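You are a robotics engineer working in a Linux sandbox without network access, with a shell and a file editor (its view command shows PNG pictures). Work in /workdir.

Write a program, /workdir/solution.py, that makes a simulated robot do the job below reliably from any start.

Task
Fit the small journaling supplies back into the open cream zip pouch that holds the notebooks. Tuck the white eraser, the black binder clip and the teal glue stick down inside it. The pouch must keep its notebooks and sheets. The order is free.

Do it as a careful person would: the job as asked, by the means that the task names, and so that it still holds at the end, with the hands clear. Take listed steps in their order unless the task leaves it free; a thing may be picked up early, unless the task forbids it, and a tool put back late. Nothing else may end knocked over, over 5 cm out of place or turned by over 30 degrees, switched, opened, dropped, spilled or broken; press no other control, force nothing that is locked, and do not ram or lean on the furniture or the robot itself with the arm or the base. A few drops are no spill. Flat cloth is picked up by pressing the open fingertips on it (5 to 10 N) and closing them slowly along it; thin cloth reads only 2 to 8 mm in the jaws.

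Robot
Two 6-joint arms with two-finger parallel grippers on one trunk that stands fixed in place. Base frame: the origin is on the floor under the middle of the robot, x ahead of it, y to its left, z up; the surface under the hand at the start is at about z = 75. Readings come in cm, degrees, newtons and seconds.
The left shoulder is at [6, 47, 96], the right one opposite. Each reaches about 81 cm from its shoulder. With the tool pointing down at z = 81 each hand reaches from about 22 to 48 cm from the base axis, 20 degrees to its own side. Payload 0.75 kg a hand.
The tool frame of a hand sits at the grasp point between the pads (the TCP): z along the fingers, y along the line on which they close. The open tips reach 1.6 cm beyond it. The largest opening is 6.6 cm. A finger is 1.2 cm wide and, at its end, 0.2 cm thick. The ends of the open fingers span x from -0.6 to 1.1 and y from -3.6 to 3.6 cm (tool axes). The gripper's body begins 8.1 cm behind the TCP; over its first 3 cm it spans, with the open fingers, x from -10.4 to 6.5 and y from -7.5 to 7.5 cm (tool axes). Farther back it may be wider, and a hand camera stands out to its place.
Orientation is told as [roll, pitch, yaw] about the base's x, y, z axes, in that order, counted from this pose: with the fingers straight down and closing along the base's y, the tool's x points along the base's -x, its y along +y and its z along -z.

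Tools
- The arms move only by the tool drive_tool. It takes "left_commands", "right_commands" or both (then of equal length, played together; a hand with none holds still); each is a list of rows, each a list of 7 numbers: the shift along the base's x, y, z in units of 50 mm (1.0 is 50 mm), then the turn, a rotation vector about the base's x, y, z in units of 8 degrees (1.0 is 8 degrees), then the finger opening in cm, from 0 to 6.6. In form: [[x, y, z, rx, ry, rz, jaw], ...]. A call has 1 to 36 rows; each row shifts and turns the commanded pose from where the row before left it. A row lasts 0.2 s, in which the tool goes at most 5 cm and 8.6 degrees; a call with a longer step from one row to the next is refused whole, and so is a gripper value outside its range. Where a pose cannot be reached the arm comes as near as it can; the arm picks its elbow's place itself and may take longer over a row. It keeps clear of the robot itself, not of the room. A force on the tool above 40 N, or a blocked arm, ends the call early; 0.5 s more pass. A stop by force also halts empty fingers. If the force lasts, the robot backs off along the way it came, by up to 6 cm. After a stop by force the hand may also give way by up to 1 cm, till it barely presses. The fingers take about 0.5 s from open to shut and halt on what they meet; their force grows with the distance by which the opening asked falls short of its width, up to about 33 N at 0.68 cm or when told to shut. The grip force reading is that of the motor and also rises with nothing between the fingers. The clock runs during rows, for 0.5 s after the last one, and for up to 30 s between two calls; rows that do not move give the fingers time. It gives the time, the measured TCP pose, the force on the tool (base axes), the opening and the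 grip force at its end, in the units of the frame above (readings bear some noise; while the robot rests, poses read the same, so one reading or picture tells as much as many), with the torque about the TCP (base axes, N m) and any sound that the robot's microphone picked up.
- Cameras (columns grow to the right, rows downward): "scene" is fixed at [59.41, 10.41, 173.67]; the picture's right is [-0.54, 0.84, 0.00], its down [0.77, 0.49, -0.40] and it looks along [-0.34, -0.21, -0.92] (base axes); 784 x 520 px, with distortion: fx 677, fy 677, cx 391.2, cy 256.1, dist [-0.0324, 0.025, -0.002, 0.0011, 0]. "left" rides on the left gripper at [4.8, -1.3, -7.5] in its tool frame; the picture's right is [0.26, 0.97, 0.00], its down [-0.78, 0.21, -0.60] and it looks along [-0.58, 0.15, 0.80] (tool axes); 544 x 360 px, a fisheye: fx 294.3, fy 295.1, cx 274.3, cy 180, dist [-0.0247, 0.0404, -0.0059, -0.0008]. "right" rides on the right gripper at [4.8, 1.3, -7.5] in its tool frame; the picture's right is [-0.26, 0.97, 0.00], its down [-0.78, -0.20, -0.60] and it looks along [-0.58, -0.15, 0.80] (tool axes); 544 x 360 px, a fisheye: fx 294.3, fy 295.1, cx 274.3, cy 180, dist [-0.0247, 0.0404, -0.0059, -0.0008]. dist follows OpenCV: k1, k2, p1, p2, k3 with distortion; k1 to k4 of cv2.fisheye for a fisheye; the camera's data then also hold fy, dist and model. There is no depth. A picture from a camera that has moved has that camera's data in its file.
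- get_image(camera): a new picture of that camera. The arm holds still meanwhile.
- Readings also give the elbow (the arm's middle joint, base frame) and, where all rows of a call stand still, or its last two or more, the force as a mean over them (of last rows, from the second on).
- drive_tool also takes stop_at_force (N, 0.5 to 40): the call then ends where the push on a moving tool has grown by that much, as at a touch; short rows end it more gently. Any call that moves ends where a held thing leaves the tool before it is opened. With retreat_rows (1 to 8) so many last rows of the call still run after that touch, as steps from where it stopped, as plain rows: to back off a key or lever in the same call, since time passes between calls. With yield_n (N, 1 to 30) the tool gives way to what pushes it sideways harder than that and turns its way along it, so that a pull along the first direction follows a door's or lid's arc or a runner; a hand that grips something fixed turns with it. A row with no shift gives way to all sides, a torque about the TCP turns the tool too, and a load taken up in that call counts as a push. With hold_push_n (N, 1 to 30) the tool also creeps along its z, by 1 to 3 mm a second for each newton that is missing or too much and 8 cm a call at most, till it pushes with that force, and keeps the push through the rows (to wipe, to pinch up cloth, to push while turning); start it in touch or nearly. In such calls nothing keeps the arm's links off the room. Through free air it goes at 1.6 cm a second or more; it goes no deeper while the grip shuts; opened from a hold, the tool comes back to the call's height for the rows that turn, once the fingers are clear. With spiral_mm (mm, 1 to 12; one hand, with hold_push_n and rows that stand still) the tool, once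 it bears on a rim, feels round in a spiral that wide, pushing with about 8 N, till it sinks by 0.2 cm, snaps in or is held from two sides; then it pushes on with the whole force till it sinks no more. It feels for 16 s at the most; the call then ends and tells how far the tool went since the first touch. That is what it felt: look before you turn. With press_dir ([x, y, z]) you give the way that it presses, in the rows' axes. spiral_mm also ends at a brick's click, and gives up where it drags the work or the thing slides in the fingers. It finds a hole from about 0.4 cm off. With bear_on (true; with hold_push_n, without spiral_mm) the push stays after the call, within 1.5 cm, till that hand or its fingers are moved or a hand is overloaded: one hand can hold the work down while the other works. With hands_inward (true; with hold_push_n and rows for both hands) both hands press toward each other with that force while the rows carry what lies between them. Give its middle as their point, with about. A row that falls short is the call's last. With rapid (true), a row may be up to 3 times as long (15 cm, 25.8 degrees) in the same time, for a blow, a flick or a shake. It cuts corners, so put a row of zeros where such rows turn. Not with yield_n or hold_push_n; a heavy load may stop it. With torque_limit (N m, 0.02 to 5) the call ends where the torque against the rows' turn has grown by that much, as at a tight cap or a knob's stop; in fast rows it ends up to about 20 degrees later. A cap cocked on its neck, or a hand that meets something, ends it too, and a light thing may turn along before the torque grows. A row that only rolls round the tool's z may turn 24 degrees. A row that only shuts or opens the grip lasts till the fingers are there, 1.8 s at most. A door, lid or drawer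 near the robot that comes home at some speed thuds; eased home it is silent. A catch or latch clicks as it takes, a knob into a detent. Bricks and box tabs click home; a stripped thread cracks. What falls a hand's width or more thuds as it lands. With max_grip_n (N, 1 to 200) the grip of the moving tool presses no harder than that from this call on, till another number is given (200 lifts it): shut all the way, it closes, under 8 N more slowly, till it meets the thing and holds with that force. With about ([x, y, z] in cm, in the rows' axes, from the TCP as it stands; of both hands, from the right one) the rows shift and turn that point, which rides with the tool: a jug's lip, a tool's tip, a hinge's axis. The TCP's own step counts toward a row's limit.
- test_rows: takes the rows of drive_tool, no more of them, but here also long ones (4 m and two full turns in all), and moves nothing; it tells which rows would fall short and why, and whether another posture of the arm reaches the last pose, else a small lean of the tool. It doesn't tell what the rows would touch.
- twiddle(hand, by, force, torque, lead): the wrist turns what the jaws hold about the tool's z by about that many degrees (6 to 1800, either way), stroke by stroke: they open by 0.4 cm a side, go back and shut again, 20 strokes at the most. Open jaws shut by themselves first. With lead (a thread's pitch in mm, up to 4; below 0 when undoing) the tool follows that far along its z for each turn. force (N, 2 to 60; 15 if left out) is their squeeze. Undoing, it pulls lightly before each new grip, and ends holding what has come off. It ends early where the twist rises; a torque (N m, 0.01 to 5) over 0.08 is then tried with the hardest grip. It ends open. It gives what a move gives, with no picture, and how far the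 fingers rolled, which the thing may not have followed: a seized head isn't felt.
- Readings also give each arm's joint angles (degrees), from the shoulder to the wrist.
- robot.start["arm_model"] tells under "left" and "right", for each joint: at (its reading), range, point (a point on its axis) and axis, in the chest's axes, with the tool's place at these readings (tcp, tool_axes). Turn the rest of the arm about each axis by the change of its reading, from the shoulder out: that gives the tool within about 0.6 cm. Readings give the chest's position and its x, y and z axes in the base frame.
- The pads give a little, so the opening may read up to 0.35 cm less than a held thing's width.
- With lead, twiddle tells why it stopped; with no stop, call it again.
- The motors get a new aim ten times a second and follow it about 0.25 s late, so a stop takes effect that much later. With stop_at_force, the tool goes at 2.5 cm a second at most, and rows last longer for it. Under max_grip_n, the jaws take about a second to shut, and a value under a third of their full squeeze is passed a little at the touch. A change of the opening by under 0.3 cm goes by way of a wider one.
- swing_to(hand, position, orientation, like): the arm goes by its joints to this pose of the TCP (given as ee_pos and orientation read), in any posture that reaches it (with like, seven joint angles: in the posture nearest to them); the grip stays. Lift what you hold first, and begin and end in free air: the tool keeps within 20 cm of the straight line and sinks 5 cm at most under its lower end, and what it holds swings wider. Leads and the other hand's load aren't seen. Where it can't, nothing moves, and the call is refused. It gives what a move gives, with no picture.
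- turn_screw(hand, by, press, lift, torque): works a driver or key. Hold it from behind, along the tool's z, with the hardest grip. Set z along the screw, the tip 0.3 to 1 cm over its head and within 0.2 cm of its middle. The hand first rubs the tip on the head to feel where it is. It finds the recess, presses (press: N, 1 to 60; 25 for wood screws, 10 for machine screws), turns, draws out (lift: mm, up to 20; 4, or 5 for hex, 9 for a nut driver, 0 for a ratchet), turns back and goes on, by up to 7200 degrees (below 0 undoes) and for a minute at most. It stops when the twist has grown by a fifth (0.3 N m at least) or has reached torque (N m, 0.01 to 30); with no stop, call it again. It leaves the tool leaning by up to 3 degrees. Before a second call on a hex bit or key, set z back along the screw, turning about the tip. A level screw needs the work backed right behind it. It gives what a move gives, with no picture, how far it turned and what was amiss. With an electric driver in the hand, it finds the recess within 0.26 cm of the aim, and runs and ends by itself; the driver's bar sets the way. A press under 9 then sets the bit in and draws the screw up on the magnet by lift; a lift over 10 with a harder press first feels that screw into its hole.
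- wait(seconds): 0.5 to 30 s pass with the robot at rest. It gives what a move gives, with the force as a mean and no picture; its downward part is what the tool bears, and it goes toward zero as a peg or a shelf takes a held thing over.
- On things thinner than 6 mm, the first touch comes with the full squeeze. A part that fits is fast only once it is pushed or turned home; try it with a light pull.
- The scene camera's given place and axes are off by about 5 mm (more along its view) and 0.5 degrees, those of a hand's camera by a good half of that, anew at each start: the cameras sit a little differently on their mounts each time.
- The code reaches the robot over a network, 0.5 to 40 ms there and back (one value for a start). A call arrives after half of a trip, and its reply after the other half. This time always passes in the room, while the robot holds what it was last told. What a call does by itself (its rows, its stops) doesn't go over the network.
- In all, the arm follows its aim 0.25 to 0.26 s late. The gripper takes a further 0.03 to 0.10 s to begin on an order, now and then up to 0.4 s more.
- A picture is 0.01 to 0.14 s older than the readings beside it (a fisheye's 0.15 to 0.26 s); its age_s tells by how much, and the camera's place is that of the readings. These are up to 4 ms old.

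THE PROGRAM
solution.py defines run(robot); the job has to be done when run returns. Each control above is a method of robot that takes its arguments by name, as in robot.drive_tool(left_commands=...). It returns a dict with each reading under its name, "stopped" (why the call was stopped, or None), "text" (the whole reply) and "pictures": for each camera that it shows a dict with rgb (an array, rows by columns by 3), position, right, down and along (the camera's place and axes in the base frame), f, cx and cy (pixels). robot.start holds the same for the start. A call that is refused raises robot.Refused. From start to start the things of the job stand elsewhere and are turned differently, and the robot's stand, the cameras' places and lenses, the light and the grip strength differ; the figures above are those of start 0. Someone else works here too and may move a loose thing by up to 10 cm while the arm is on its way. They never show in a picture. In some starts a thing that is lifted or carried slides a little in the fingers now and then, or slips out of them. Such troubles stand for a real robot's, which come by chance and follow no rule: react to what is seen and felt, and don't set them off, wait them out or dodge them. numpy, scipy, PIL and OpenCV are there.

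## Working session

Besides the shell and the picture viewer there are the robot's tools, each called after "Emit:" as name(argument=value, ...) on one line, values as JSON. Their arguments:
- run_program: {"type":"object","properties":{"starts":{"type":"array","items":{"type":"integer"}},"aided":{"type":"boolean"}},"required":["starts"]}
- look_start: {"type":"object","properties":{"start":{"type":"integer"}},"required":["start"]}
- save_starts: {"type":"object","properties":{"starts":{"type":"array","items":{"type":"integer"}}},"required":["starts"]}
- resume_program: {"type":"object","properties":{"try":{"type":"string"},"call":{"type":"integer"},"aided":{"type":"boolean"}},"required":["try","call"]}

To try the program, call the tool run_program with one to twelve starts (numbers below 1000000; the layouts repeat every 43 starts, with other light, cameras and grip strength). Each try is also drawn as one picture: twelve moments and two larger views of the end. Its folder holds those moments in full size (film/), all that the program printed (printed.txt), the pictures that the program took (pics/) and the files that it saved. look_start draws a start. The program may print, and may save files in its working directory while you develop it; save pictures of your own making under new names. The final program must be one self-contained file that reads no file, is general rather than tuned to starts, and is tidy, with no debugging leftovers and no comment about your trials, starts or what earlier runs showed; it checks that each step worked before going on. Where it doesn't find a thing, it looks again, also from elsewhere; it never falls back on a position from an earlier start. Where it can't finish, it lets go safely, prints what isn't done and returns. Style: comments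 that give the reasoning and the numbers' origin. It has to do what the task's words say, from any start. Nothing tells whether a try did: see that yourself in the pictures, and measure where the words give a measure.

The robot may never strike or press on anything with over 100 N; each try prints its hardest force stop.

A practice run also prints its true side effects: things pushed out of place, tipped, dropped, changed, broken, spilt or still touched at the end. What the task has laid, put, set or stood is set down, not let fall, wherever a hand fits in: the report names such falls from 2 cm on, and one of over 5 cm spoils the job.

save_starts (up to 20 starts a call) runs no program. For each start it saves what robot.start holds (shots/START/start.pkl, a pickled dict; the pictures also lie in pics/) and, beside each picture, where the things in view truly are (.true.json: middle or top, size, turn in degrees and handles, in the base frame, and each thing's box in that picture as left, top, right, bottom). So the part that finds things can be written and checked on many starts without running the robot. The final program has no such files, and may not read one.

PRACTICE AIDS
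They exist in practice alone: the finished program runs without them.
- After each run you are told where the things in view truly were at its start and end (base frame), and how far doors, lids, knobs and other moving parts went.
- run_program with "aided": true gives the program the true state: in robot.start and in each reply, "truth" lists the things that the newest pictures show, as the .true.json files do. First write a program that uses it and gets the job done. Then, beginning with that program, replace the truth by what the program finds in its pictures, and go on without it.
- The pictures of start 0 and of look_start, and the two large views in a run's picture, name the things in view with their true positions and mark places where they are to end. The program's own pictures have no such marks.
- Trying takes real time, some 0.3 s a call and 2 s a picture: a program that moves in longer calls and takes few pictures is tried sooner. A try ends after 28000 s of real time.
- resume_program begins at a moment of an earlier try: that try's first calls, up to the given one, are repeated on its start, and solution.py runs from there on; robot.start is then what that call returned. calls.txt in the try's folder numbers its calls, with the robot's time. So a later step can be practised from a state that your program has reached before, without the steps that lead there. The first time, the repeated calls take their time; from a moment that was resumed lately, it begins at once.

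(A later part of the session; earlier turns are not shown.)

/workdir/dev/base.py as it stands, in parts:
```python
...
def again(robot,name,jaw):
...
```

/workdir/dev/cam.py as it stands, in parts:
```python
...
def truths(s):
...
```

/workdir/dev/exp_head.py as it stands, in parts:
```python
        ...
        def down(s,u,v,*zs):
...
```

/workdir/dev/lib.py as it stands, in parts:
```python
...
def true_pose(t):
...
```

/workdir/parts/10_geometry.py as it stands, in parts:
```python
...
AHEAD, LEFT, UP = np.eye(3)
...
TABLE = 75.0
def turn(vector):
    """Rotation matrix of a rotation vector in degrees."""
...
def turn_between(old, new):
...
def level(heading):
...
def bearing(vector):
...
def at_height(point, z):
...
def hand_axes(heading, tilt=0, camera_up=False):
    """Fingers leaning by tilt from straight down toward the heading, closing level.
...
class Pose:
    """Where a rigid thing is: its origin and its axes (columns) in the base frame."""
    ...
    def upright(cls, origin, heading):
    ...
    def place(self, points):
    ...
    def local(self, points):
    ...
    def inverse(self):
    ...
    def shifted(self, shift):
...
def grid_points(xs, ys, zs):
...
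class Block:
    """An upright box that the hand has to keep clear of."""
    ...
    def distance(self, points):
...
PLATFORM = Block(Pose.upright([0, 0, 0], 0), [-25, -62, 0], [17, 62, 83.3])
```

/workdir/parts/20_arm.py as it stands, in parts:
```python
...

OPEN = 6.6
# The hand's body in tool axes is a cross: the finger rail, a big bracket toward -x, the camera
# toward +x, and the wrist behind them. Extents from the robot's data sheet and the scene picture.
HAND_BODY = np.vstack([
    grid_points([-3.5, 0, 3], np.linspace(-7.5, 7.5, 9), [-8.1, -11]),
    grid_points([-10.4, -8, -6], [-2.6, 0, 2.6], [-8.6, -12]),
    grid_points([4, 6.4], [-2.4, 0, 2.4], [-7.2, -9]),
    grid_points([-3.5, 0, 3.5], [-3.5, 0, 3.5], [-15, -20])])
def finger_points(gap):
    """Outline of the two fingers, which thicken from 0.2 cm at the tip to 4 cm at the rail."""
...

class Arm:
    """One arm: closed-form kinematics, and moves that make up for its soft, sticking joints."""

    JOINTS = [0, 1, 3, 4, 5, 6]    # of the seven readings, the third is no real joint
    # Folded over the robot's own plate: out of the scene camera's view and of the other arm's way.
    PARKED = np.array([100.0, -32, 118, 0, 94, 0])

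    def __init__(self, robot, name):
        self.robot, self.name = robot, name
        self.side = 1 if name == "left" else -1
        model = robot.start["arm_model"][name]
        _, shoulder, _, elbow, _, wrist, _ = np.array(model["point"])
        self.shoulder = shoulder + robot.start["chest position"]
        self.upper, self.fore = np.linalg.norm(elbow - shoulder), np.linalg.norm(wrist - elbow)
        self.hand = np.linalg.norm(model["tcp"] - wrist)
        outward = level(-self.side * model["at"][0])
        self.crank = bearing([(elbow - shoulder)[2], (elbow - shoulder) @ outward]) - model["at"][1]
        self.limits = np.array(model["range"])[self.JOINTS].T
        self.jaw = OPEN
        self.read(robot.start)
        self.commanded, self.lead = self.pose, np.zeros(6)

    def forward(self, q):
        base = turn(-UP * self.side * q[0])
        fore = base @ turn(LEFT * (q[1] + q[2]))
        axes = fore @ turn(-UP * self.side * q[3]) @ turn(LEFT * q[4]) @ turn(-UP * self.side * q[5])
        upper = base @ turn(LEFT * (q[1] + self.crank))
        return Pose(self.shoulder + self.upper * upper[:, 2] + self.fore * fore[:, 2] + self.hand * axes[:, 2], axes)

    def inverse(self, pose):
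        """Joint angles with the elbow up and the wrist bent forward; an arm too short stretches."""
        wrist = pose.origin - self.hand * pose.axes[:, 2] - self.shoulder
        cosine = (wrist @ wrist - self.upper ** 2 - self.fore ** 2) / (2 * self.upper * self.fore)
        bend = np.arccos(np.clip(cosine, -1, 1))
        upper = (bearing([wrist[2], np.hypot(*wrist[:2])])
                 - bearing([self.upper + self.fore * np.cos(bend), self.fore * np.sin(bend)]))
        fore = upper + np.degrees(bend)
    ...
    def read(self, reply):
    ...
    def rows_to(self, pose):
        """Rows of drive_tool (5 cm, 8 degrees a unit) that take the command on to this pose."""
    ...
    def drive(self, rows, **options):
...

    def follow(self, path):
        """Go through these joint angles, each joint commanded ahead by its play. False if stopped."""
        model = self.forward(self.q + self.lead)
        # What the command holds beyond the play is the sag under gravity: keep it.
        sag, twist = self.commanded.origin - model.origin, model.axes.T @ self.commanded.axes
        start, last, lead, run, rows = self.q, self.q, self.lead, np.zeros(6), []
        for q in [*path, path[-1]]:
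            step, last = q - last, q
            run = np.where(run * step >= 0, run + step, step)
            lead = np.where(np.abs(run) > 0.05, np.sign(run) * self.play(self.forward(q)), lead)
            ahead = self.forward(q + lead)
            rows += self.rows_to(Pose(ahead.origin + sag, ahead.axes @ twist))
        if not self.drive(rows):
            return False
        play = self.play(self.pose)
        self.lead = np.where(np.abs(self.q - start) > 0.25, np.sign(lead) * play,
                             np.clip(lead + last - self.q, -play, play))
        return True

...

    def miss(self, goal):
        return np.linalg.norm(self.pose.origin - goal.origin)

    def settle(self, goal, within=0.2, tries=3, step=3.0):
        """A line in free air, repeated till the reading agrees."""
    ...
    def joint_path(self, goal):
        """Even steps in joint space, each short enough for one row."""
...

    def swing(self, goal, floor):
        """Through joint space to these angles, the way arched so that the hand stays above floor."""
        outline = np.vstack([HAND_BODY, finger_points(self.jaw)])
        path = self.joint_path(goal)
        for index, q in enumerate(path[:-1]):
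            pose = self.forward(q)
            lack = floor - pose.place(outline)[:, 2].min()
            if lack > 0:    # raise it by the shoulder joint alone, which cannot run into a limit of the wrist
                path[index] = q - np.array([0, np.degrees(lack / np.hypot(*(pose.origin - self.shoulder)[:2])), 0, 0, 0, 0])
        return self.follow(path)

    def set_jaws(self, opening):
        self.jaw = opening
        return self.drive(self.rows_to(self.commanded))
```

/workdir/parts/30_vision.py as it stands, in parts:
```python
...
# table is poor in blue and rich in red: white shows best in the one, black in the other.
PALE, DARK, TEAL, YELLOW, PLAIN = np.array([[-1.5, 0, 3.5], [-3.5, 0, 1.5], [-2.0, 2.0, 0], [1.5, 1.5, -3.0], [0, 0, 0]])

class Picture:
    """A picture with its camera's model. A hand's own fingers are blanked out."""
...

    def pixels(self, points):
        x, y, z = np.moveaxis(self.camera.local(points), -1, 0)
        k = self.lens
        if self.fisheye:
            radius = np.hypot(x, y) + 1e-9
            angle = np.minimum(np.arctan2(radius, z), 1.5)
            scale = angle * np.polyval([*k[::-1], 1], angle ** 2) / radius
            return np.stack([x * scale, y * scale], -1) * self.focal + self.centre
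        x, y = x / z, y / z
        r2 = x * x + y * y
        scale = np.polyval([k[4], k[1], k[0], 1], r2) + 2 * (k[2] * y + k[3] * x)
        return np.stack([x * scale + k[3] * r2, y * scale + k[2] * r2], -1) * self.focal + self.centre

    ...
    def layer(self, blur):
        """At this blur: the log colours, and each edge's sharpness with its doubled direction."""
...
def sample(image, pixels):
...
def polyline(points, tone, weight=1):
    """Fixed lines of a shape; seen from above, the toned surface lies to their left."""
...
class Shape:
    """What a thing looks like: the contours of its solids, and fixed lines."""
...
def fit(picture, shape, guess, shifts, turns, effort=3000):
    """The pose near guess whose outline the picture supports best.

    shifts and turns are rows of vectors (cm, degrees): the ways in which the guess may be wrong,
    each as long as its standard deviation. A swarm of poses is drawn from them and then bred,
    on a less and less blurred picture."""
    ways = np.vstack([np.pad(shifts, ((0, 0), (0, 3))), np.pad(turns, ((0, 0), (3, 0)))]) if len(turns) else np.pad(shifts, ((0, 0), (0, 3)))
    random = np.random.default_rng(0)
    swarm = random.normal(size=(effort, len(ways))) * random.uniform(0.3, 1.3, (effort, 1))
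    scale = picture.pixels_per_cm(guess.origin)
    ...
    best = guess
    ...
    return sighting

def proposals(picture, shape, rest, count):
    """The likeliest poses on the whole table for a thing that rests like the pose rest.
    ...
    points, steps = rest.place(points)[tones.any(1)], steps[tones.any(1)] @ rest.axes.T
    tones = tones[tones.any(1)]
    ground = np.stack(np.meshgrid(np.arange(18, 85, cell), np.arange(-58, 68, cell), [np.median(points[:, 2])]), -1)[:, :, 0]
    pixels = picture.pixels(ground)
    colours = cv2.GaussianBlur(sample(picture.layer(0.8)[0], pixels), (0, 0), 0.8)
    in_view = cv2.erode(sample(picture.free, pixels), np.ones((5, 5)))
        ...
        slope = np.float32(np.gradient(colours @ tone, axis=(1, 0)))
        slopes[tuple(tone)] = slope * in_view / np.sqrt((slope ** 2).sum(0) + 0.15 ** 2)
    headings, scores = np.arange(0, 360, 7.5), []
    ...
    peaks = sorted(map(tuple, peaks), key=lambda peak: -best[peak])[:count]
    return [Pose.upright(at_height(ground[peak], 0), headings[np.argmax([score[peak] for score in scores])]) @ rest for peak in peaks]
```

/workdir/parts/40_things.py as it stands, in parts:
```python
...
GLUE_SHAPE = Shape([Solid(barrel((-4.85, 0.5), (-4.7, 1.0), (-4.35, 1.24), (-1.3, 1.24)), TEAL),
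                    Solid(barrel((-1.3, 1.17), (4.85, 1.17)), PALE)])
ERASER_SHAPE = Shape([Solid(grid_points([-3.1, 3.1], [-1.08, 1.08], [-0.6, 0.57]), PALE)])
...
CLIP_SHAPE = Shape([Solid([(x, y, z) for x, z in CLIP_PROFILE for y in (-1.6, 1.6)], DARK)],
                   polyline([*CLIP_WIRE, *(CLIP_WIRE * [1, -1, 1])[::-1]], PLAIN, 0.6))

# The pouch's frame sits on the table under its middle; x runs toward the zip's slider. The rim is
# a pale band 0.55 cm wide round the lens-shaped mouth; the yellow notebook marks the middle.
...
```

View /workdir/view/m.png

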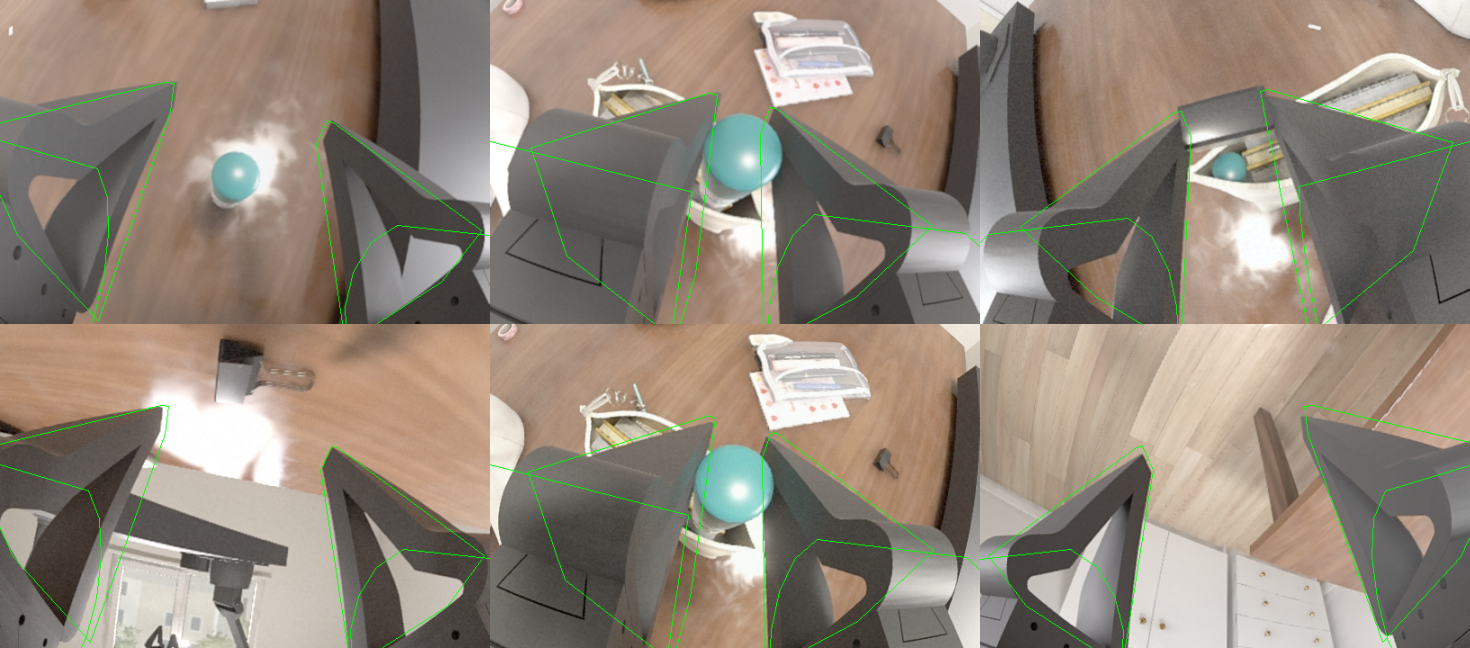

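```bash
cd /workdir; python - <<'E'
p='/workdir/parts/20_arm.py'; s=open(p).read()
s=s.replace('''

class Arm:
''','''

def finger_solids(gap):
    """What hides the camera's view: each finger's wedge, and the round cover at its root."""
    wedge = [(x, y, z) for z, xs, ys in ((1.7, (-0.2, 1.0), (0, 0.3)), (-4.5, (-1.3, 1.9), (0, 3.2))) for x in xs for y in ys]
    cover = [(0.4 + 2.1 * np.cos(a), y, -5.2 + 2.1 * np.sin(a)) for a in np.arange(12) * np.pi / 6 for y in (0.3, 4.2)]
    return [(np.array(part) + [0, gap / 2, 0]) * [1, side, 1] for part in (wedge, cover) for side in (-1, 1)]


class Arm:
''')
s=s.replace('''        self.commanded, self.lead = self.pose, np.zeros(6)

    def forward''','''        self.commanded, self.lead = self.pose, np.zeros(6)
        self.mount = self.pose.inverse() @ Picture(robot.start["pictures"][name]).camera
        self.load = None

    def look(self):
        fingers = [self.pose.place(part) for part in finger_solids(self.gap)]
        return Picture(self.robot.get_image(camera=self.name)["pictures"][self.name], fingers)

    def lowest(self, pose):
        """Height of the lowest point of the hand, and of what it holds, at this pose."""
        return pose.place(np.vstack([HAND_BODY, finger_points(self.jaw), *([self.load.corners] if self.load else [])]))[:, 2].min()

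    def raised(self, pose):
        return pose.shifted(UP * max(0, CLEAR_HEIGHT - self.lowest(pose)))

    def forward''')
s=s.replace("OPEN = 6.6\n","OPEN = 6.6\nCLEAR_HEIGHT = 90.5    # the pouch's rim at 88.1, plus the 2 cm by which a hand may truly be lower than read\n")
a=s.index("    def follow"); b=s.index("    def miss")
s=s[:a]+'''    def follow(self, path, give=None):
        """Go through these joint angles, each joint commanded ahead by its play. False if stopped.

        With give, it feels its way down: the force reading is mostly friction, but the soft arm
        falls behind by 1 cm for about 6.5 N. It stops, and eases off, once that lag has grown by give."""
        model = self.forward(self.q + self.lead)
        # What the command holds beyond the play is the sag under gravity: keep it.
        sag, twist = self.commanded.origin - model.origin, model.axes.T @ self.commanded.axes
        start, last, lead, run, rows, lags, arrived = self.q, self.q, self.lead, np.zeros(6), [], [], True
        for q in [*path, path[-1]]:
            step, last = q - last, q
            run = np.where(run * step >= 0, run + step, step)
            lead = np.where(np.abs(run) > 0.05, np.sign(run) * self.play(self.forward(q)), lead)
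            ahead = self.forward(q + lead)
            rows += self.rows_to(Pose(ahead.origin + sag, ahead.axes @ twist))
            if give:
                if not self.drive(rows):
                    return False
                lags.append(self.pose.origin[2] - self.forward(q).origin[2])
                rows, arrived = [], lags[-1] < min(lags) + give
                if not arrived:
                    rows = self.rows_to(self.commanded.shifted(UP * lags[-1]))
                    break
        if not self.drive(rows):
            return False
        play = self.play(self.pose)
        self.lead = np.where(np.abs(self.q - start) > 0.25, np.sign(lead) * play,
                             np.clip(lead + last - self.q, -play, play))
        return arrived

    def line(self, *goals, step=3.0, give=None):
        """Straight lines through the goals, step cm in each row of 0.2 s."""
        path, here = [], self.pose
        for goal in goals:
            shift, spin = goal.origin - here.origin, turn_between(here.axes, goal.axes)
            count = int(max(1, np.ceil(np.linalg.norm(shift) / step), np.ceil(np.linalg.norm(spin) / 7)))
            path += [self.inverse(Pose(here.origin + shift * k / count, turn(spin * k / count) @ here.axes))
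                     for k in range(1, count + 1)]
            here = goal
        return self.follow(path, give)

'''+s[b:]
a=s.index("    def swing"); b=s.index("    def set_jaws")
s=s[:a]+'''    def rise(self):
        if self.lowest(self.pose) < CLEAR_HEIGHT - 1:
            self.line(self.raised(self.pose), step=2)

    def swing(self, goal):
        """Up, then through joint space to these angles, the way arched to keep the hand high."""
        self.rise()
        path = self.joint_path(goal)
        for index, q in enumerate(path[:-1]):
            pose = self.forward(q)
            # Raised by the shoulder joint alone, which cannot run into a limit of the wrist.
            lack = max(0, CLEAR_HEIGHT - self.lowest(pose)) / np.hypot(*(pose.origin - self.shoulder)[:2])
            path[index] = q - np.array([0, np.degrees(lack), 0, 0, 0, 0])
        return self.follow(path)

    def park(self):
        if np.abs(self.q - self.PARKED).max() > 5:
            self.swing(self.PARKED)

'''+s[b:]
open(p,'w').write(s)

p='/workdir/parts/30_vision.py'; s=open(p).read()
s=s.replace("[-3.5, 0, 1.5]","[-2, -2, 1.5]")
s=s.replace("np.sqrt((slope ** 2).sum(0) + 0.15 ** 2)","np.sqrt((slope ** 2).sum(0) + 0.3 ** 2)")
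s=s.replace('''    tones = tones[tones.any(1)]
''','''    tones = tones[tones.any(1)]
    middle = at_height(points.mean(0), 0)
    rest, points = rest.shifted(-middle), points - middle
''')
s=s.replace('''    return [Pose.upright(at_height(ground[peak], 0), headings[np.argmax([score[peak] for score in scores])]) @ rest for peak in peaks]
''','''    # Which end is which often shows only in details that this coarse match leaves out.
    return [[Pose.upright(at_height(ground[peak], 0), headings[np.argmax([score[peak] for score in scores])] + flip) @ rest
             for flip in (0, 180)] for peak in peaks]


def refit(picture, shape, guess, across, depth, tilt, spin, effort=3000):
    """A fit whose doubts lie across and along the line of sight, in tilt, and about the vertical."""
    ray = guess.origin - picture.camera.origin
    sight = np.linalg.svd([ray])[2]
    return fit(picture, shape, guess, sight * [[depth], [across], [across]], np.diag([tilt, tilt, spin]), effort)


def search(picture, shape, rest, count):
    """Sightings all over the table, the best first. A hand's camera may point 2 to 6 degrees off."""
    depth, tilt = (1.0, 2.0) if picture.fisheye else (0.1, 0.1)
    found = [max((refit(picture, shape, guess, 0.5, depth, tilt, 8, 700) for guess in guesses), key=lambda seen: seen.quality)
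             for guesses in proposals(picture, shape, rest, count)]
    return sorted(found, key=lambda seen: -seen.quality)
''')
s=s.replace(" if len(turns) else np.pad(shifts, ((0, 0), (0, 3)))","")
open(p,'w').write(s)

p='/workdir/parts/40_things.py'; s=open(p).read()
a=s.index("# The pouch's frame")
s=s[:a]+'''
class Supply:
    """size: along x, y, z. rests: the ways it can stand or lie, the usual one first."""

    def __init__(self, name, shape, size, rests):
        self.name, self.shape, self.size = name, shape, np.array(size)
        self.rests = [Pose(UP * (TABLE + self.extent(turn(spin), UP) / 2), turn(spin)) for spin in rests]
        self.corners = grid_points(*np.outer(self.size, [-0.5, 0.5]))

    def extent(self, axes, direction):
        return np.abs(direction @ axes) @ self.size


GLUE = Supply("glue stick", GLUE_SHAPE, (9.7, 2.45, 2.45), [LEFT * 90, UP * 0])
ERASER = Supply("eraser", ERASER_SHAPE, (6.2, 2.2, 1.2), [UP * 0, AHEAD * 90])
CLIP = Supply("binder clip", CLIP_SHAPE, (5.3, 3.2, 1.65), [UP * 0])

# The pouch's frame sits in the middle of its mouth; x runs toward the zip's slider. The rim is
# a pale band 0.55 cm wide round the lens-shaped mouth; the yellow notebook marks the middle.
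RIM, BOOKS = 88.1, 85.85    # heights of the rim and of the tallest notebook
RIM_X = [-10.6, -9, -7, -5, -2.5, 0, 2.5, 4.5, 6, 7.3, 8.7]
RIM_LEFT = np.transpose([RIM_X, [0.46, 0.98, 1.95, 2.52, 2.81, 2.95, 3.18, 3.24, 2.81, 1.74, 0.34], np.zeros(11)])
RIM_RIGHT = np.transpose([RIM_X, [0.3, -0.26, -1.72, -2.65, -3.3, -3.58, -3.35, -2.74, -1.88, -0.84, 0.15], np.zeros(11)])


def band(line):
    """Both borders of the rim along one side, the inner one without the ends where the sides meet."""
    across = np.cross(np.gradient(line, axis=0), UP)
    across *= 0.28 / np.linalg.norm(across, axis=1, keepdims=True)
    return polyline(line + across, PALE, 0.8) + polyline((line - across)[-2:0:-1], PALE)


POUCH_SHAPE = Shape(lines=band(RIM_RIGHT) + band(RIM_LEFT[::-1]) + polyline(
    [(x, y, BOOKS - RIM) for x, y in ((7, 0.72), (-7.2, 0.72), (-7.2, -0.55), (7, -0.55))], YELLOW, 0.7))
POUCH_REST = Pose.upright(UP * RIM, 0)


def pouch_blocks(pouch):
    """The body, and the narrow beak by which the rim overhangs it at the end without the slider."""
    return [Block(pouch, [-9, -3.7, TABLE - RIM], [11.5, 3.7, 0.2]), Block(pouch, [-11.4, -1.6, -8], [-9, 1.6, 0.2])]
'''
open(p,'w').write(s)
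E
git init -q . 2>/dev/null; mv parts/30_vision.py parts/15_vision.py; mv parts/40_things.py parts/17_things.py
cat > parts/50_job.py <<'E'


# ---------------------------------------------------------------- grasps

class Trouble(Exception):
    """A step did not work; the job tidies up and tries again."""


def standing(pose):
    return abs(pose.axes[2, 0]) > 0.7


class Grasp:
    """A way to take a thing: the tool's pose, the opening, and how awkward it is."""

    def __init__(self, pose, opening, cost, back):
        self.pose, self.opening, self.cost = pose, opening, cost
        self.back = back    # from the grasp to where the approach begins


def grasps(supply, pose, for_pouch):
    """The grasps of a thing at this pose.

    The gaps in the pouch are slits, so each thing has to go in end first, hanging below the
    fingers. One that lies is taken at its near end with the hand tilted by about 40 degrees;
    rolled over and tilted by 50, the hand then holds it upright and its camera looks down.
    Grasps that are not for the pouch only serve to move a thing to a better place."""
    length = supply.size[0]
    if standing(pose):
        for heading, (tilt, cost) in product(range(0, 360, 10), ((50, 0), (58, 3)) if for_pouch else ((50, 0), (20, 2), (0, 2))):
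            # 1 cm below the top the pads lie on the cap's straight side, and stay above the rim later.
            tcp = pose.origin + (length / 2 - 1.0) * UP + 0.05 * level(heading)
            yield Grasp(Pose(tcp, hand_axes(heading, tilt, tilt > 45)), OPEN, cost, 6 * UP)
        return
    width = supply.extent(pose.axes, level(pose.heading + 90))
    if for_pouch:    # the clip only by its spine: the thin handles have to lead the way
        holds = [(0, 0.6 - length / 2)] + [(180, length / 2 - 0.6)] * (supply is not CLIP)
        tilts, leans = ((38, 0), (32, 3)), [0]
    else:
        holds = list(product((0, 180), [-1.8] if supply is CLIP else [0, -1.8, 1.8]))
        tilts, leans = ((15, 0), (0, 1), (30, 1), (-15, 3)), (0, -12, 12)
    for (flip, along), (tilt, cost), skew, lean, spare in product(holds, tilts, (0, -14, 14), leans, (3.8, 2.0)):
        heading, opening = pose.heading + flip + skew, min(OPEN, width + spare)
        axes = turn(level(heading) * lean) @ hand_axes(heading, tilt)
        tcp = pose.place([along, 0, 0]) - axes @ [0.35, 0, 1.0]    # the middle of the pads' last 1.2 cm
        tips = grid_points([-0.2, 1.0], [-opening / 2, opening / 2], [1.6]) @ axes.T
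        yield Grasp(Pose(at_height(tcp, TABLE + 0.1 - tips[:, 2].min()), axes), opening,
                    cost + abs(skew) / 2 + abs(lean) + 3 * (3.8 - spare) + abs(along) * (not for_pouch),
                    5 * UP - level(heading) * max(tilt, 0) / 12)    # so that the camera keeps the thing in view


class Load:
    """A thing in the jaws; its pose is in tool axes."""

    def __init__(self, supply, pose):
        self.supply, self.pose = supply, pose
        self.corners = pose.place(supply.corners)
        self.down = pose.axes[:, 0] * np.sign(pose.axes[:, 0] @ pose.origin)
        self.foot = pose.origin + self.down * supply.size[0] / 2
        self.tilt = bearing([self.down[2], -self.down[0]])    # of the hand, when the thing hangs upright


# ---------------------------------------------------------------- the job

# Support for an outline, from 0 to 1: the real thing gets 0.45 or more from close by,
# clutter and glare 0.35 or less. The pouch is soft and matches its model less closely.
SURE, LIKELY, POUCH_SURE = 0.42, 0.28, 0.3
# Where to look from above when the scene camera gives no lead: each look takes in 25 by 30 cm.
SURVEY = [np.array([x, y, TABLE + 1]) for x, y in product((30, 48), (0, -22, 22, -40, 40))]

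# The way in, in the pouch's x and y. The notebooks fill its middle. The glue stick fits the gap
# between their near ends (x = -7.2) and the beak. The flat things fit between the sheets
# (y = -2.8) and the right wall, which gives way when the thing's foot pushes it from inside.
# Each has a point where the mouth is wide, points to try one after the other, and a final one.
ROUTES = {GLUE: ((-5.3, 0.2), [(-8.8, 0.2), (-9.2, 0.2), (-9.6, 0.2)], (-8.7, 0.2)),
          ERASER: ((0.8, -0.6), [(0.8, -3.4), (0.8, -3.8), (0.8, -4.2), (0.8, -4.6)], (0.8, -3.1)),
          CLIP: ((-3.2, -0.3), [(-3.2, -3.4), (-3.2, -3.8), (-3.2, -4.2), (-3.2, -4.6)], (-3.2, -3.1))}
SLIDE_HEIGHT = BOOKS + 0.8    # of the foot while it moves sideways: over the books, under the rim
RELEASE_HEIGHT = RIM - 0.1    # of the TCP: the fingertips are then 0.5 cm above the books


class Job:
    def __init__(self, robot):
        self.robot = robot
        self.arms = [Arm(robot, "left"), Arm(robot, "right")]
        self.pouch = None
        self.on_table = {}    # supply: the pose at which it was last seen
        self.scene = None

    # ------------------------------------------------------------ finding

    def look_at_scene(self):
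        for arm in self.arms:
            if not arm.load:
                arm.park()
        self.scene = Picture(self.robot.get_image(camera="scene")["pictures"]["scene"])

    def look_down(self, spot):
        """A picture of this spot from as close and as steep as a hand can safely get."""
        choices = []
        for arm, swivel, (tilt, camera_up) in product(self.arms, range(-90, 91, 30), ((-20, False), (0, False), (35, True), (50, True))):
            axes = hand_axes(bearing(spot - arm.shoulder) + swivel, tilt, camera_up)
            pose = Pose(UP * (CLEAR_HEIGHT - arm.lowest(Pose(np.zeros(3), axes))), axes)
            camera = pose @ arm.mount
            ray = camera.axes @ [0, -0.25, 1]    # the fingers hide the picture's lower half
            ray *= (spot[2] - camera.origin[2]) / ray[2]
            pose = pose.shifted(spot - camera.origin - ray)
            if arm.ease(pose) > 0 and pose.origin[0] > 15:
                choices.append((np.linalg.norm(ray) - 0.2 * min(arm.ease(pose), 15) + 0.02 * abs(swivel), arm, pose))
        if choices:
            _, arm, pose = min(choices, key=lambda choice: choice[0])
            self.travel(arm, pose)
            return arm.look()

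    def find_pouch(self):
        pictures = chain([self.scene], (self.look_down(at_height(spot + 10 * AHEAD, RIM)) for spot in SURVEY[5:]))
        for picture in filter(None, pictures):
            seen = search(picture, POUCH_SHAPE, POUCH_REST, 3)[0]
            if seen.quality > POUCH_SURE:
                self.pouch = Pose.upright(at_height(seen.pose.origin, RIM), seen.pose.heading)
                return
        if not self.pouch:
            raise Trouble("the pouch is not to be seen")

    def candidates(self, picture, supply):
        """Sightings of a supply, the best first, set level on the table. Not in or on the pouch."""
        found = []
        for rank, rest in enumerate(supply.rests):
            for seen in search(picture, supply.shape, rest, 7 - 3 * rank):
                ray = seen.pose.origin - picture.camera.origin
                spot = picture.camera.origin + ray * (rest.origin[2] - picture.camera.origin[2]) / ray[2]
                seen.pose = Pose.upright(at_height(spot, 0), 0 if standing(rest) else seen.pose.heading) @ rest
                seen.quality -= 0.05 * rank
                if (min(block.distance(spot) for block in [PLATFORM, *pouch_blocks(self.pouch)]) > 0.5
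                        and min(np.linalg.norm(spot - arm.shoulder) for arm in self.arms) < 76):
                    found.append(seen)
        return sorted(found, key=lambda seen: -seen.quality)

    def locate(self, supply):
        """Leads come from the scene camera; only a hand's close look is believed."""
        self.look_at_scene()
        self.find_pouch()
        from_scene = [seen.pose.origin for seen in self.candidates(self.scene, supply)[:3] if seen.quality > 0.15]
        leads, visited = from_scene + SURVEY, []
        while leads and len(visited) < 18:
            spot = leads.pop(0)
            if any(np.linalg.norm((spot - other)[:2]) < 4 for other in visited):
                continue
            visited.append(spot)
            picture = self.look_down(spot)
            for seen in self.candidates(picture, supply)[:1] if picture else []:
                if seen.quality > SURE and np.linalg.norm((seen.pose.origin - spot)[:2]) < 10:
                    self.note_neighbours(picture, supply, seen.pose)
                    # The scene camera is the better judge of where that is among the obstacles.
                    near = [lead for lead in from_scene if np.linalg.norm(lead - seen.pose.origin) < 3]
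                    return Pose(near[0], seen.pose.axes) if near else seen.pose
                if seen.quality > LIKELY:
                    leads.insert(0, seen.pose.origin)
        raise Trouble("it is not to be seen")

    def note_neighbours(self, picture, supply, pose):
        self.on_table = {other: seen.pose for other in ROUTES if other is not supply
                         for seen in self.candidates(picture, other)[:1]
                         if seen.quality > SURE and np.linalg.norm(seen.pose.origin - pose.origin) > 2}

    # ------------------------------------------------------------ planning

    def clearance(self, points):
        things = [Block(pose, -supply.size / 2, supply.size / 2) for supply, pose in self.on_table.items()]
        return min(block.distance(points) for block in [PLATFORM, *pouch_blocks(self.pouch), *things])

    def comfort(self, arm, grasp):
        """How much room the joints and the hand have all along the approach; None if too little."""
        start = grasp.pose.shifted(grasp.back)
        ease = min(arm.ease(grasp.pose), arm.ease(start), arm.ease(arm.raised(start)) + 6)
        if ease < 3:
            return None
        outline = np.vstack([HAND_BODY, finger_points(grasp.opening)])
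        room = self.clearance(np.vstack([grasp.pose.shifted(shift).place(outline) for shift in (0, grasp.back / 2, grasp.back, 4 * UP)]))
        return min(ease, 15) + 8 * min(room, 2.5) - grasp.cost if room > 0.6 else None

    def hanging_axes(self, arm, load):
        """Tool axes that hold the load upright over the pouch, or None where the arm cannot.

        The flat things have to face the wall. The round one may face any way, best aslant,
        where the fingers leave most of the mouth in view."""
        entry, tries, _ = ROUTES[load.supply]
        best_heading, swivels = (55, range(-40, 45, 10)) if load.supply is GLUE else (88, (0, -8, 8, -16))
        choices = []
        for swivel, steeper in product(swivels, (0, 5)):
            axes = hand_axes(self.pouch.heading - arm.side * (best_heading + swivel), np.clip(load.tilt, 42, 60) + steeper, True)
            poses = [Pose(self.pouch.place([*spot, 0]) + UP * rise - axes @ load.foot, axes)
                     for spot, rise in ((entry, 2.5), (tries[0], -7))]
            ease = min(map(arm.ease, [*poses, self.lookout(load, axes)]))
            if ease > 1:
                choices.append((min(ease, 12) - abs(swivel) / (10 if load.supply is GLUE else 3) - steeper, axes))
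        return max(choices, key=lambda choice: choice[0])[1] if choices else None

    def lookout(self, load, axes):
        """Short of the pouch by so much that its whole mouth shows above the fingers."""
        short = level(bearing(axes[:, 2])) * (10 if load.supply is GLUE else 8)
        return Pose(self.pouch.place([-1.5, 0, CLEAR_HEIGHT - RIM]) - short - axes @ load.foot, axes)

    def plans(self, supply, pose, for_pouch, plain=False):
        """(comfort, arm, grasp), the best first."""
        found, reaches = [], {}
        for arm, grasp in product(self.arms, grasps(supply, pose, for_pouch)):
            if plain and grasp.cost > 3:
                continue
            load = Load(supply, grasp.pose.inverse() @ pose)
            key = arm, round(load.tilt / 3)
            if for_pouch and key not in reaches:
                reaches[key] = self.hanging_axes(arm, load) is not None
            if reaches.get(key, True) and (comfort := self.comfort(arm, grasp)) is not None:
                found.append((comfort, arm, grasp))
        return sorted(found, key=lambda plan: -plan[0])

    def free_spots(self, near):
        """Bare table in front of the robot, where the scene picture shows no sharp edge; nearest first."""
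        disc = grid_points(np.arange(-4.5, 5, 0.3), np.arange(-4.5, 5, 0.3), [0]).reshape(32, 32, 3)
        sharpness = np.linalg.norm(self.scene.layer(1.5)[1][..., :2], axis=-1)
        spots = [at_height(near, TABLE), *grid_points(range(27, 44, 4), range(-24, 25, 6), [TABLE])]
        costs = [np.linalg.norm((spot - near)[:2]) / 4 + 150 * (sample(sharpness, self.scene.pixels(spot + disc)) > 0.6).mean()
                 * (np.linalg.norm((spot - near)[:2]) > 3) for spot in spots]
        return [spots[index] for index in np.argsort(costs) if self.clearance(spots[index] + 0.5 * UP) > 6.5]

    def plan_move(self, supply, pose):
        """A grasp, and a pose to set the thing down at from which it can be taken for the pouch."""
        moves = self.plans(supply, pose, False)
        moves = [plan for arm in self.arms for flip in (True, False)
                 for plan in [plan for plan in moves if plan[1] is arm and (plan[2].pose.axes[:, 1] @ pose.axes[:, 1] > 0) == flip][:2]]
        best = None
        for rank, spot in enumerate(self.free_spots(pose.origin)):
            for spin in range(0, 360, 360 if standing(pose) else 30):
                target = Pose(at_height(spot, pose.origin[2]), turn(UP * spin) @ pose.axes)
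                for comfort, arm, grasp in moves:
                    there = target @ pose.inverse() @ grasp.pose
                    after = self.comfort(arm, Grasp(there, grasp.opening, 0, 4 * UP))
                    if after is not None and (plans := self.plans(supply, target, True, plain=True)):
                        merit = comfort + after + 2 * plans[0][0] - rank / 2
                        if not best or merit > best[0]:
                            best = merit, arm, grasp, there
            if best and rank > 8:
                break
        return best[1:] if best else None

    # ------------------------------------------------------------ handling

    def travel(self, arm, goal):
        for other in self.arms:
            if other is not arm:
                other.park()
        arrived = arm.swing(arm.inverse(arm.raised(goal))) and arm.line(goal, step=2)
        self.check_grip(arm)
        if not arrived:
            raise Trouble("the arm was stopped on its way")

    def check_grip(self, arm):
        if arm.load and arm.gap < 0.6:
            arm.load = None
            raise Trouble("it slipped out of the fingers")

    def take(self, supply, pose, arm, grasp):
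        """Close in under the hand's camera, which errs just as the fingers do, and grip."""
        grip = pose.inverse() @ grasp.pose
        arm.jaw = grasp.opening
        self.travel(arm, grasp.pose.shifted(grasp.back))
        planned = pose.origin
        for share, doubt in ((0.4, 1.3), (0, 0.5), (0, 0.3)):
            seen = refit(arm.look(), supply.shape, pose, doubt, doubt, 1 + doubt, 1 + 4 * doubt, 5000)
            if seen.quality < LIKELY + 0.05 or np.linalg.norm(seen.pose.origin - planned) > 4:
                raise Trouble("it is no longer where it was")
            pose = seen.pose
            goal = (pose @ grip).shifted(share * grasp.back)
            if arm.miss(goal) > 0.3 and not arm.line(goal, step=1.0 if share else 0.4):
                raise Trouble("the fingers met something")
        arm.set_jaws(0)
        held = arm.pose.inverse() @ pose
        # The jaws draw it to their middle and turn it square to the pads.
        square = np.argmax(np.abs(held.axes[1]))
        twist = np.cross(held.axes[:, square] * np.sign(held.axes[1, square]), LEFT) if supply is not GLUE else held.axes[1, 0] * np.cross(LEFT, held.axes[:, 0])
        held = Pose(held.origin * [1, 0, 1], turn(np.degrees(twist)) @ held.axes)
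        width = supply.size[1 if supply is GLUE else square]
        if not width - 0.65 < arm.gap < width + 0.25:    # the pads give by up to 0.35 cm
            raise Trouble("the grip is not sound")
        arm.load = Load(supply, held)
        arm.line(arm.pose.shifted(3 * UP), step=1)
        self.check_grip(arm)

    def let_go(self, arm):
        """Open just enough to free the thing, and draw back along the fingers."""
        arm.load = None
        arm.set_jaws(min(OPEN, arm.gap + 0.9))
        back = -arm.pose.axes[:, 2]
        arm.line(arm.pose.shifted(2 * back + UP), arm.pose.shifted(3 * back + 5 * UP), step=1)

    def set_down(self, arm, goal):
        self.travel(arm, goal.shifted(2 * UP))
        arm.line(goal.shifted(-2 * UP), step=0.5, give=0.6)
        self.let_go(arm)

    def fetch(self, supply):
        """The arm that now holds the supply ready for the pouch, or None if it only moved it."""
        pose = self.locate(supply)
        direct = self.plans(supply, pose, True)
        move = None if direct and direct[0][0] > 12 else self.plan_move(supply, pose)
        if move:
            arm, grasp, there = move
            self.take(supply, pose, arm, grasp)
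            self.set_down(arm, there)
            return None
        if not direct:
            raise Trouble("no hand can get at it")
        _, arm, grasp = direct[0]
        self.take(supply, pose, arm, grasp)
        return arm

    def check_load(self, arm, picture):
        """It may have slid or turned in the jaws: see where it is now."""
        self.check_grip(arm)
        load, axes = arm.load, arm.pose.axes.T
        seen = fit(picture.unmasked(), load.supply.shape, arm.pose @ load.pose,
                   axes * [[0.4], [0.25], [0.4]], axes * [[1], [3], [1]])
        if seen.quality > LIKELY:
            arm.load = Load(load.supply, arm.pose.inverse() @ seen.pose)

    def sight_pouch(self, arm):
        """From the lookout: the pouch's pose in this arm's own reckoning, true near the load's foot."""
        for _ in range(3):
            axes = self.hanging_axes(arm, arm.load)
            if axes is None:
                raise Trouble("the pouch is out of this arm's reach")
            self.travel(arm, self.lookout(arm.load, axes))
            picture = arm.look()
            self.check_load(arm, picture)
            seen = refit(picture, POUCH_SHAPE, self.pouch, 1.2, 1.0, 2.5, 3, 6000)
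            if seen.quality > POUCH_SURE and seen.in_view > 0.6:
                return axes, seen.pose
            self.look_at_scene()
            self.find_pouch()
        raise Trouble("the pouch does not show clearly")

    def tuck(self, arm):
        entry, tries, final = ROUTES[arm.load.supply]
        axes, seen = self.sight_pouch(arm)
        # The tilt of the seen pouch is the arm's error. Level it about the foot, whose place in it is known.
        foot = arm.pose.place(arm.load.foot)
        pouch = Pose.upright(foot - turn(UP * seen.heading) @ seen.local(foot), seen.heading)

        def foot_at(spot, height):
            return Pose(pouch.place([*spot, height - RIM]) - axes @ arm.load.foot, axes)

        arm.line(foot_at(entry, CLEAR_HEIGHT), foot_at(entry, RIM + 0.6), step=1.5)
        self.check_load(arm, arm.look())
        arm.settle(foot_at(entry, SLIDE_HEIGHT), step=0.6)
        for spot in tries:
            arm.settle(foot_at(spot, SLIDE_HEIGHT), within=0.3, tries=2, step=0.5)
            if arm.line(foot_at(spot, BOOKS - 2), step=0.45, give=0.75):
                break
            self.check_grip(arm)
            arm.settle(foot_at(spot, SLIDE_HEIGHT), within=0.3, tries=2, step=0.5)
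        else:
            arm.line(foot_at(entry, SLIDE_HEIGHT), step=0.5)
            raise Trouble("it finds no gap")
        arm.line(foot_at(final, RELEASE_HEIGHT + (axes @ arm.load.foot)[2]), step=0.6, give=1.2)
        self.let_go(arm)

    def recover(self):
        for arm in self.arms:
            if not arm.load and arm.jaw < OPEN:
                arm.set_jaws(min(OPEN, max(arm.jaw, arm.gap + 1.5)))
            arm.rise()

    def stow(self, supply):
        for _ in range(7):
            try:
                arm = next((arm for arm in self.arms if arm.load), None) or self.fetch(supply)
                if arm:
                    self.tuck(arm)
                    return True
            except (Trouble, self.robot.Refused) as trouble:
                print(f"{supply.name}: {trouble}")
                self.recover()
        return False


def run(robot):
    job = Job(robot)
    # The glue stick goes first: once the others have pushed the notebooks about, its gap squeezes it out.
    left_out = [supply.name for supply in (GLUE, ERASER, CLIP) if not job.stow(supply)]
    job.look_at_scene()
    print("Not in the pouch: " + ", ".join(left_out) if left_out else "All three are in the pouch.")
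E
python - <<'E'
p='/workdir/parts/10_geometry.py'; s=open(p).read()
s='from copy import copy\nfrom itertools import chain, product\n\n'+s; open(p,'w').write(s)
p='/workdir/parts/15_vision.py'; s=open(p).read()
s=s.replace('''    def pixels(self''','''    def unmasked(self):
        whole = copy(self)
        whole.free, whole.layers = np.ones_like(self.free), {}
        return whole

    def pixels(self''',1); open(p,'w').write(s)
E
cat > dev/tail.py <<'E'


# ======== development logging (not part of the solution)
import builtins, pickle, time as _time
_LOG=open('log.txt','w'); _REC=[]; _S={'n':0,'truth':{},'pic':None,'job':None}
def log(*a): builtins.print(*a,file=_LOG,flush=True)
def print(*a): builtins.print(*a); log('!!',*a)
_NAMES={id(GLUE_SHAPE):'glue stick',id(ERASER_SHAPE):'eraser',id(CLIP_SHAPE):'binder clip',id(POUCH_SHAPE):'canvas zip pouch'}
def _pp(p): return (p.origin.copy(),p.axes.copy())
def _tpouch():
    t=_S['truth'].get('canvas zip pouch')
    if t: k=np.array(t['corners']); return Pose.upright(at_height(t['centre'],0),bearing(k[0]-k[1]+k[3]-k[2]))
def _where(n):
    t=_S['now'].get(n); P=_tpouch()
    return '' if not(t and P) else f"{n[:2]}{P.local(t['centre']).round(1)} t{t.get('tilt')} {t.get('foot_top_z')}"
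class _Robot:
    def __init__(s,r): s.r=r; s.start=r.start; s.Refused=r.Refused; s.t=0
    def drive_tool(s,**k):
        _S['n']+=1; o=s.r.drive_tool(**k); s.t=o['time_s']
        if o['stopped']: log('STOP',_S['n'],o['stopped'])
        return o
    def get_image(s,camera):
        _S['n']+=1; o=s.r.get_image(camera=camera); _S['pic']=f"{_S['n']:03d}_{camera}"
        _S['now']={t['name']:t for t in o.get('truth',[])}; _S['truth'].update(_S['now'])
        arm=[a for a in _S['job'].arms if a.name==camera]
        _REC.append(dict(kind='pic',pic=_S['pic'],truth=_S['now'],gap=arm[0].gap if arm else None,tool=_pp(arm[0].pose) if arm else None)); return o
_pinit=Picture.__init__
def _pi(s,*a): _pinit(s,*a); s.name=_S['pic']
Picture.__init__=_pi
_search,_fit=search,fit; _depth=[0]
def search(picture,shape,rest,count):
    _depth[0]+=1; r=_search(picture,shape,rest,count); _depth[0]-=1; n=_NAMES[id(shape)]; t=_S['now'].get(n)
    _REC.append(dict(kind='search',pic=picture.name,name=n,rest=_pp(rest),found=[(_pp(x.pose),x.quality,x.in_view) for x in r]))
    return r
def fit(picture,shape,guess,shifts,turns,effort=3000):
    r=_fit(picture,shape,guess,shifts,turns,effort)
    if not _depth[0]:
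        n=_NAMES[id(shape)]; who=__import__('sys')._getframe(1).f_code.co_name; who=__import__('sys')._getframe(2).f_code.co_name if who=='refit' else who
        _REC.append(dict(kind='fit',who=who,pic=picture.name,name=n,guess=_pp(guess),shifts=shifts,turns=turns,effort=effort,pose=_pp(r.pose),q=r.quality,v=r.in_view))
        log(f'  {picture.name} {who} {n[:2]} q{r.quality:.2f} v{r.in_view:.2f} d{guess.local(r.pose.origin).round(1)} w{(turn_between(guess.axes,r.pose.axes)@guess.axes).round()}')
    return r
def _wrap(cls,name,before=None,after=None):
    f=getattr(cls,name)
    def g(s,*a,**k):
        if before: before(s,*a,**k)
        r=f(s,*a,**k)
        if after: after(r,s,*a,**k)
        return r
    setattr(cls,name,g)
def _cand(r,s,picture,supply):
    t=_S['now'].get(supply.name)
    log(f'  {picture.name} cand {supply.name[:2]}',' '.join(f"{x.quality:.2f}@{x.pose.origin[:2].round().astype(int)}"+('*' if t and np.linalg.norm((x.pose.origin-t['centre'])[:2])<4 else '') for x in r[:3]), f"true {t['centre']} {t['yaw']}" if t and supply is _S.get('sup') else '')
_wrap(Job,'candidates',after=_cand)
_wrap(Job,'locate',before=lambda s,sup:(_S.update(sup=sup),log(f'== {sup.name} t={s.robot.t}')),after=lambda r,s,sup:log('  located',r.origin.round(1),round(r.heading)))
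_wrap(Job,'take',before=lambda s,sup,p,a,g:log(f'take {a.name} hd{bearing(g.pose.axes[:,2]):.0f} tilt{np.degrees(np.arccos(-g.pose.axes[2,2])):.0f} open{g.opening:.1f} cost{g.cost:.1f} comfort{s.comfort(a,g):.0f} q{a.inverse(g.pose).round()}'),
      after=lambda r,s,sup,p,a,g:log(f'  taken gap {a.gap} foot{a.load.foot.round(1)} tilt{a.load.tilt:.0f}'))
_wrap(Job,'set_down',before=lambda s,a,g:log('set_down',g.origin.round()))
_wrap(Job,'plan_move',before=lambda *a:_S.update(c=_time.process_time()),after=lambda r,*a:log('  plan_move',bool(r),round(_time.process_time()-_S['c'],1),'s'))
def _sp(r,s,a):
    seen=r[1]; foot=a.pose.place(a.load.foot); _S['P']=Pose.upright(foot-turn(UP*seen.heading)@seen.local(foot),seen.heading); log(f'tuck {a.name} q{a.q.round()} tilt{a.load.tilt:.0f} foot{a.load.foot.round(1)}'); _S['in']=a; _state(a,False)
def _state(a,look=True):
    if not a.load or not _S['truth'] and not _S.get('P'): return
    if look and _S['truth']: a.look()
    L=a.load; P=_S['P']; T=a.pose@L.pose
    log(f"   believed centre{(P.local(T.origin)+RIM*UP).round(1)} foot{(P.local(a.pose.place(L.foot))+RIM*UP).round(1)} | {_where(L.supply.name)} "+(' '.join(f"{m[:2]}{_tpouch().local(_S['now'][m]['centre'])[1]:.1f}" for m in ('kraft card','grey notebook','yellow notebook') if m in _S['now']) if _tpouch() else ''))
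_wrap(Job,'sight_pouch',after=_sp)
_wrap(Arm,'settle',after=lambda r,a,*x,**k:_S.get('in') is a and _state(a))
_wrap(Arm,'line',after=lambda r,a,*x,**k:k.get('give') and (log('   sink',r),_S.get('in') is a and _state(a)))
def _done(r,s,a):
    _S['in']=None
    if _S['truth']: a.look(); log('  END',' | '.join(filter(None,map(_where,('glue stick','eraser','binder clip')))),_S['truth']['canvas zip pouch']['centre'])
_wrap(Job,'tuck',after=_done)
_wrap(Job,'recover',before=lambda s:_S.update({'in':None}))
_wrap(Job,'__init__',after=lambda r,s,robot:_S.update(job=s))
_run=run
def run(robot):
    _S['now']={}
    try: _run(_Robot(robot))
    finally: pickle.dump(_REC,open('rec.pkl','wb')); log('cpu',round(_time.process_time()))
E
cat > build.sh <<'E'
cat /workdir/parts/*.py > /workdir/solution.py; [ "$1" = final ] || cat /workdir/dev/tail.py >> /workdir/solution.py
E
sh build.sh; cd dev; cat > t_plan.py <<'E'
from lib import *
from multiprocessing import Pool
cv2.setNumThreads(1)
class R:
    def __init__(s,k): s.start=pickle.load(open(f'/workdir/shots/{k}/start.pkl','rb'))
def job(k):
    J=Job(R(k)); T=truths(k); p=true_pose(T['canvas zip pouch']); J.pouch=Pose(at_height(p.origin,RIM),p.axes); J.scene=Picture(J.robot.start['pictures']['scene']); out=f'{k:2d}'
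    S=[GLUE,ERASER,CLIP]
    for i,s in enumerate(S):
        J.on_table={o:true_pose(T[o.name]) for o in S[i+1:]}; P=true_pose(T[s.name]); t=time.time()
        d=J.plans(s,P,True); out+=f' | {s.name[:2]} '+(f'{d[0][1].name[0]} {d[0][0]:3.0f} c{d[0][2].cost:.0f}' if d else '-       ')
        if not d or d[0][0]<=12:
            m=J.plan_move(s,P); out+=f' move {m[0].name[0]} {J.comfort(m[0],m[1]):.0f} c{m[1].cost:.0f} {np.linalg.norm(m[2].origin-m[1].pose.origin):.0f}cm {time.time()-t:.0f}s' if m else ' NONE'
    return out
if __name__=='__main__':
    with Pool(2) as p: print('\n'.join(p.map(job,range(43))))
E
time OMP_NUM_THREADS=1 python t_plan.py
```

```text
 0 | gl r  35 c0 | er r  11 c8 move r 28 c2 18cm 4s | bi r  35 c0
 1 | gl r  35 c0 | er -        move l 10 c17 17cm 4s | bi r  35 c0
 2 | gl l  35 c0 | er -        move l 13 c17 10cm 4s | bi l  24 c3
 3 | gl l  35 c0 | er r  35 c0 | bi r  24 c0
 4 | gl l  30 c0 | er r  20 c7 | bi -        move l 15 c10 19cm 3s
 5 | gl r  35 c0 | er r  28 c7 | bi -        move r 30 c5 4cm 3s
 6 | gl l  35 c0 | er -        move l 21 c3 7cm 4s | bi r  28 c7
 7 | gl l  35 c0 | er r  35 c0 | bi r  35 c0
 8 | gl l  35 c0 | er -        move l 34 c1 0cm 5s | bi -        move r 32 c3 1cm 4s
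 9 | gl l  35 c0 | er l  28 c7 | bi r  35 c0
10 | gl l  35 c0 | er r  35 c0 | bi -        move r 23 c3 8cm 3s
11 | gl l  35 c0 | er r  14 c10 | bi -        move l 33 c2 23cm 4s
12 | gl l  35 c0 | er r  32 c0 | bi l  21 c0
13 | gl l  35 c0 | er r  35 c0 | bi -        move r 31 c3 2cm 3s
14 | gl l  35 c0 | er r  33 c0 | bi r  35 c0
15 | gl l  35 c0 | er r  35 c0 | bi r  35 c0
16 | gl l  35 c0 | er l  35 c0 | bi r  19 c7
17 | gl l  35 c0 | er r  31 c0 | bi -        move r 30 c2 8cm 3s
18 | gl l  35 c0 | er -        move l 32 c3 17cm 4s | bi r  35 c0
19 | gl l  35 c0 | er r  23 c10 | bi -        move l 32 c3 30cm 4s
20 | gl l  35 c0 | er -        move l 34 c1 15cm 4s | bi r  28 c7
21 | gl r  33 c0 | er r  35 c0 | bi r  17 c7
22 | gl l  35 c0 | er r  22 c7 | bi l  35 c0
23 | gl l  35 c0 | er -        move l 35 c0 15cm 3s | bi r  35 c0
24 | gl l  35 c0 | er r  26 c7 | bi r  35 c0
25 | gl l  35 c0 | er -        move l 34 c1 26cm 2s | bi l  27 c7
26 | gl l  35 c0 | er l  35 c0 | bi -        move r 31 c3 21cm 3s
27 | gl l  35 c0 | er r  33 c0 | bi r  26 c7
28 | gl l  35 c0 | er l  35 c0 | bi -        move r 31 c3 3cm 4s
29 | gl l  32 c3 | er r  26 c0 | bi -        move r 33 c2 4cm 3s
30 | gl l  35 c0 | er -        move l 34 c1 3cm 4s | bi r  35 c0
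31 | gl l  35 c0 | er r  28 c7 | bi r  19 c7
32 | gl r  35 c0 | er r  35 c0 | bi r  34 c0
33 | gl r  31 c0 | er r  32 c3 | bi -        move r 33 c2 2cm 3s
34 | gl l  35 c0 | er -        move l 35 c0 3cm 4s | bi l  21 c7
35 | gl l  35 c0 | er l  35 c0 | bi l  15 c10
36 | gl l  35 c0 | er r  22 c3 | bi l  35 c0
37 | gl l  35 c0 | er r  35 c0 | bi r  30 c0
38 | gl l  32 c3 | er -        move l 35 c0 18cm 3s | bi r  35 c0
39 | gl l  35 c0 | er r  32 c0 | bi -        move r 32 c3 11cm 3s
40 | gl r  35 c0 | er r  17 c10 | bi r  35 c0
41 | gl l  35 c0 | er l  35 c0 | bi -        move r 18 c10 16cm 2s
42 | gl l  35 c0 | er r   8 c10 move r 35 c0 0cm 4s | bi r  28 c0
real	0m51.903s
user	1m38.678s
sys	0m0.441s
```

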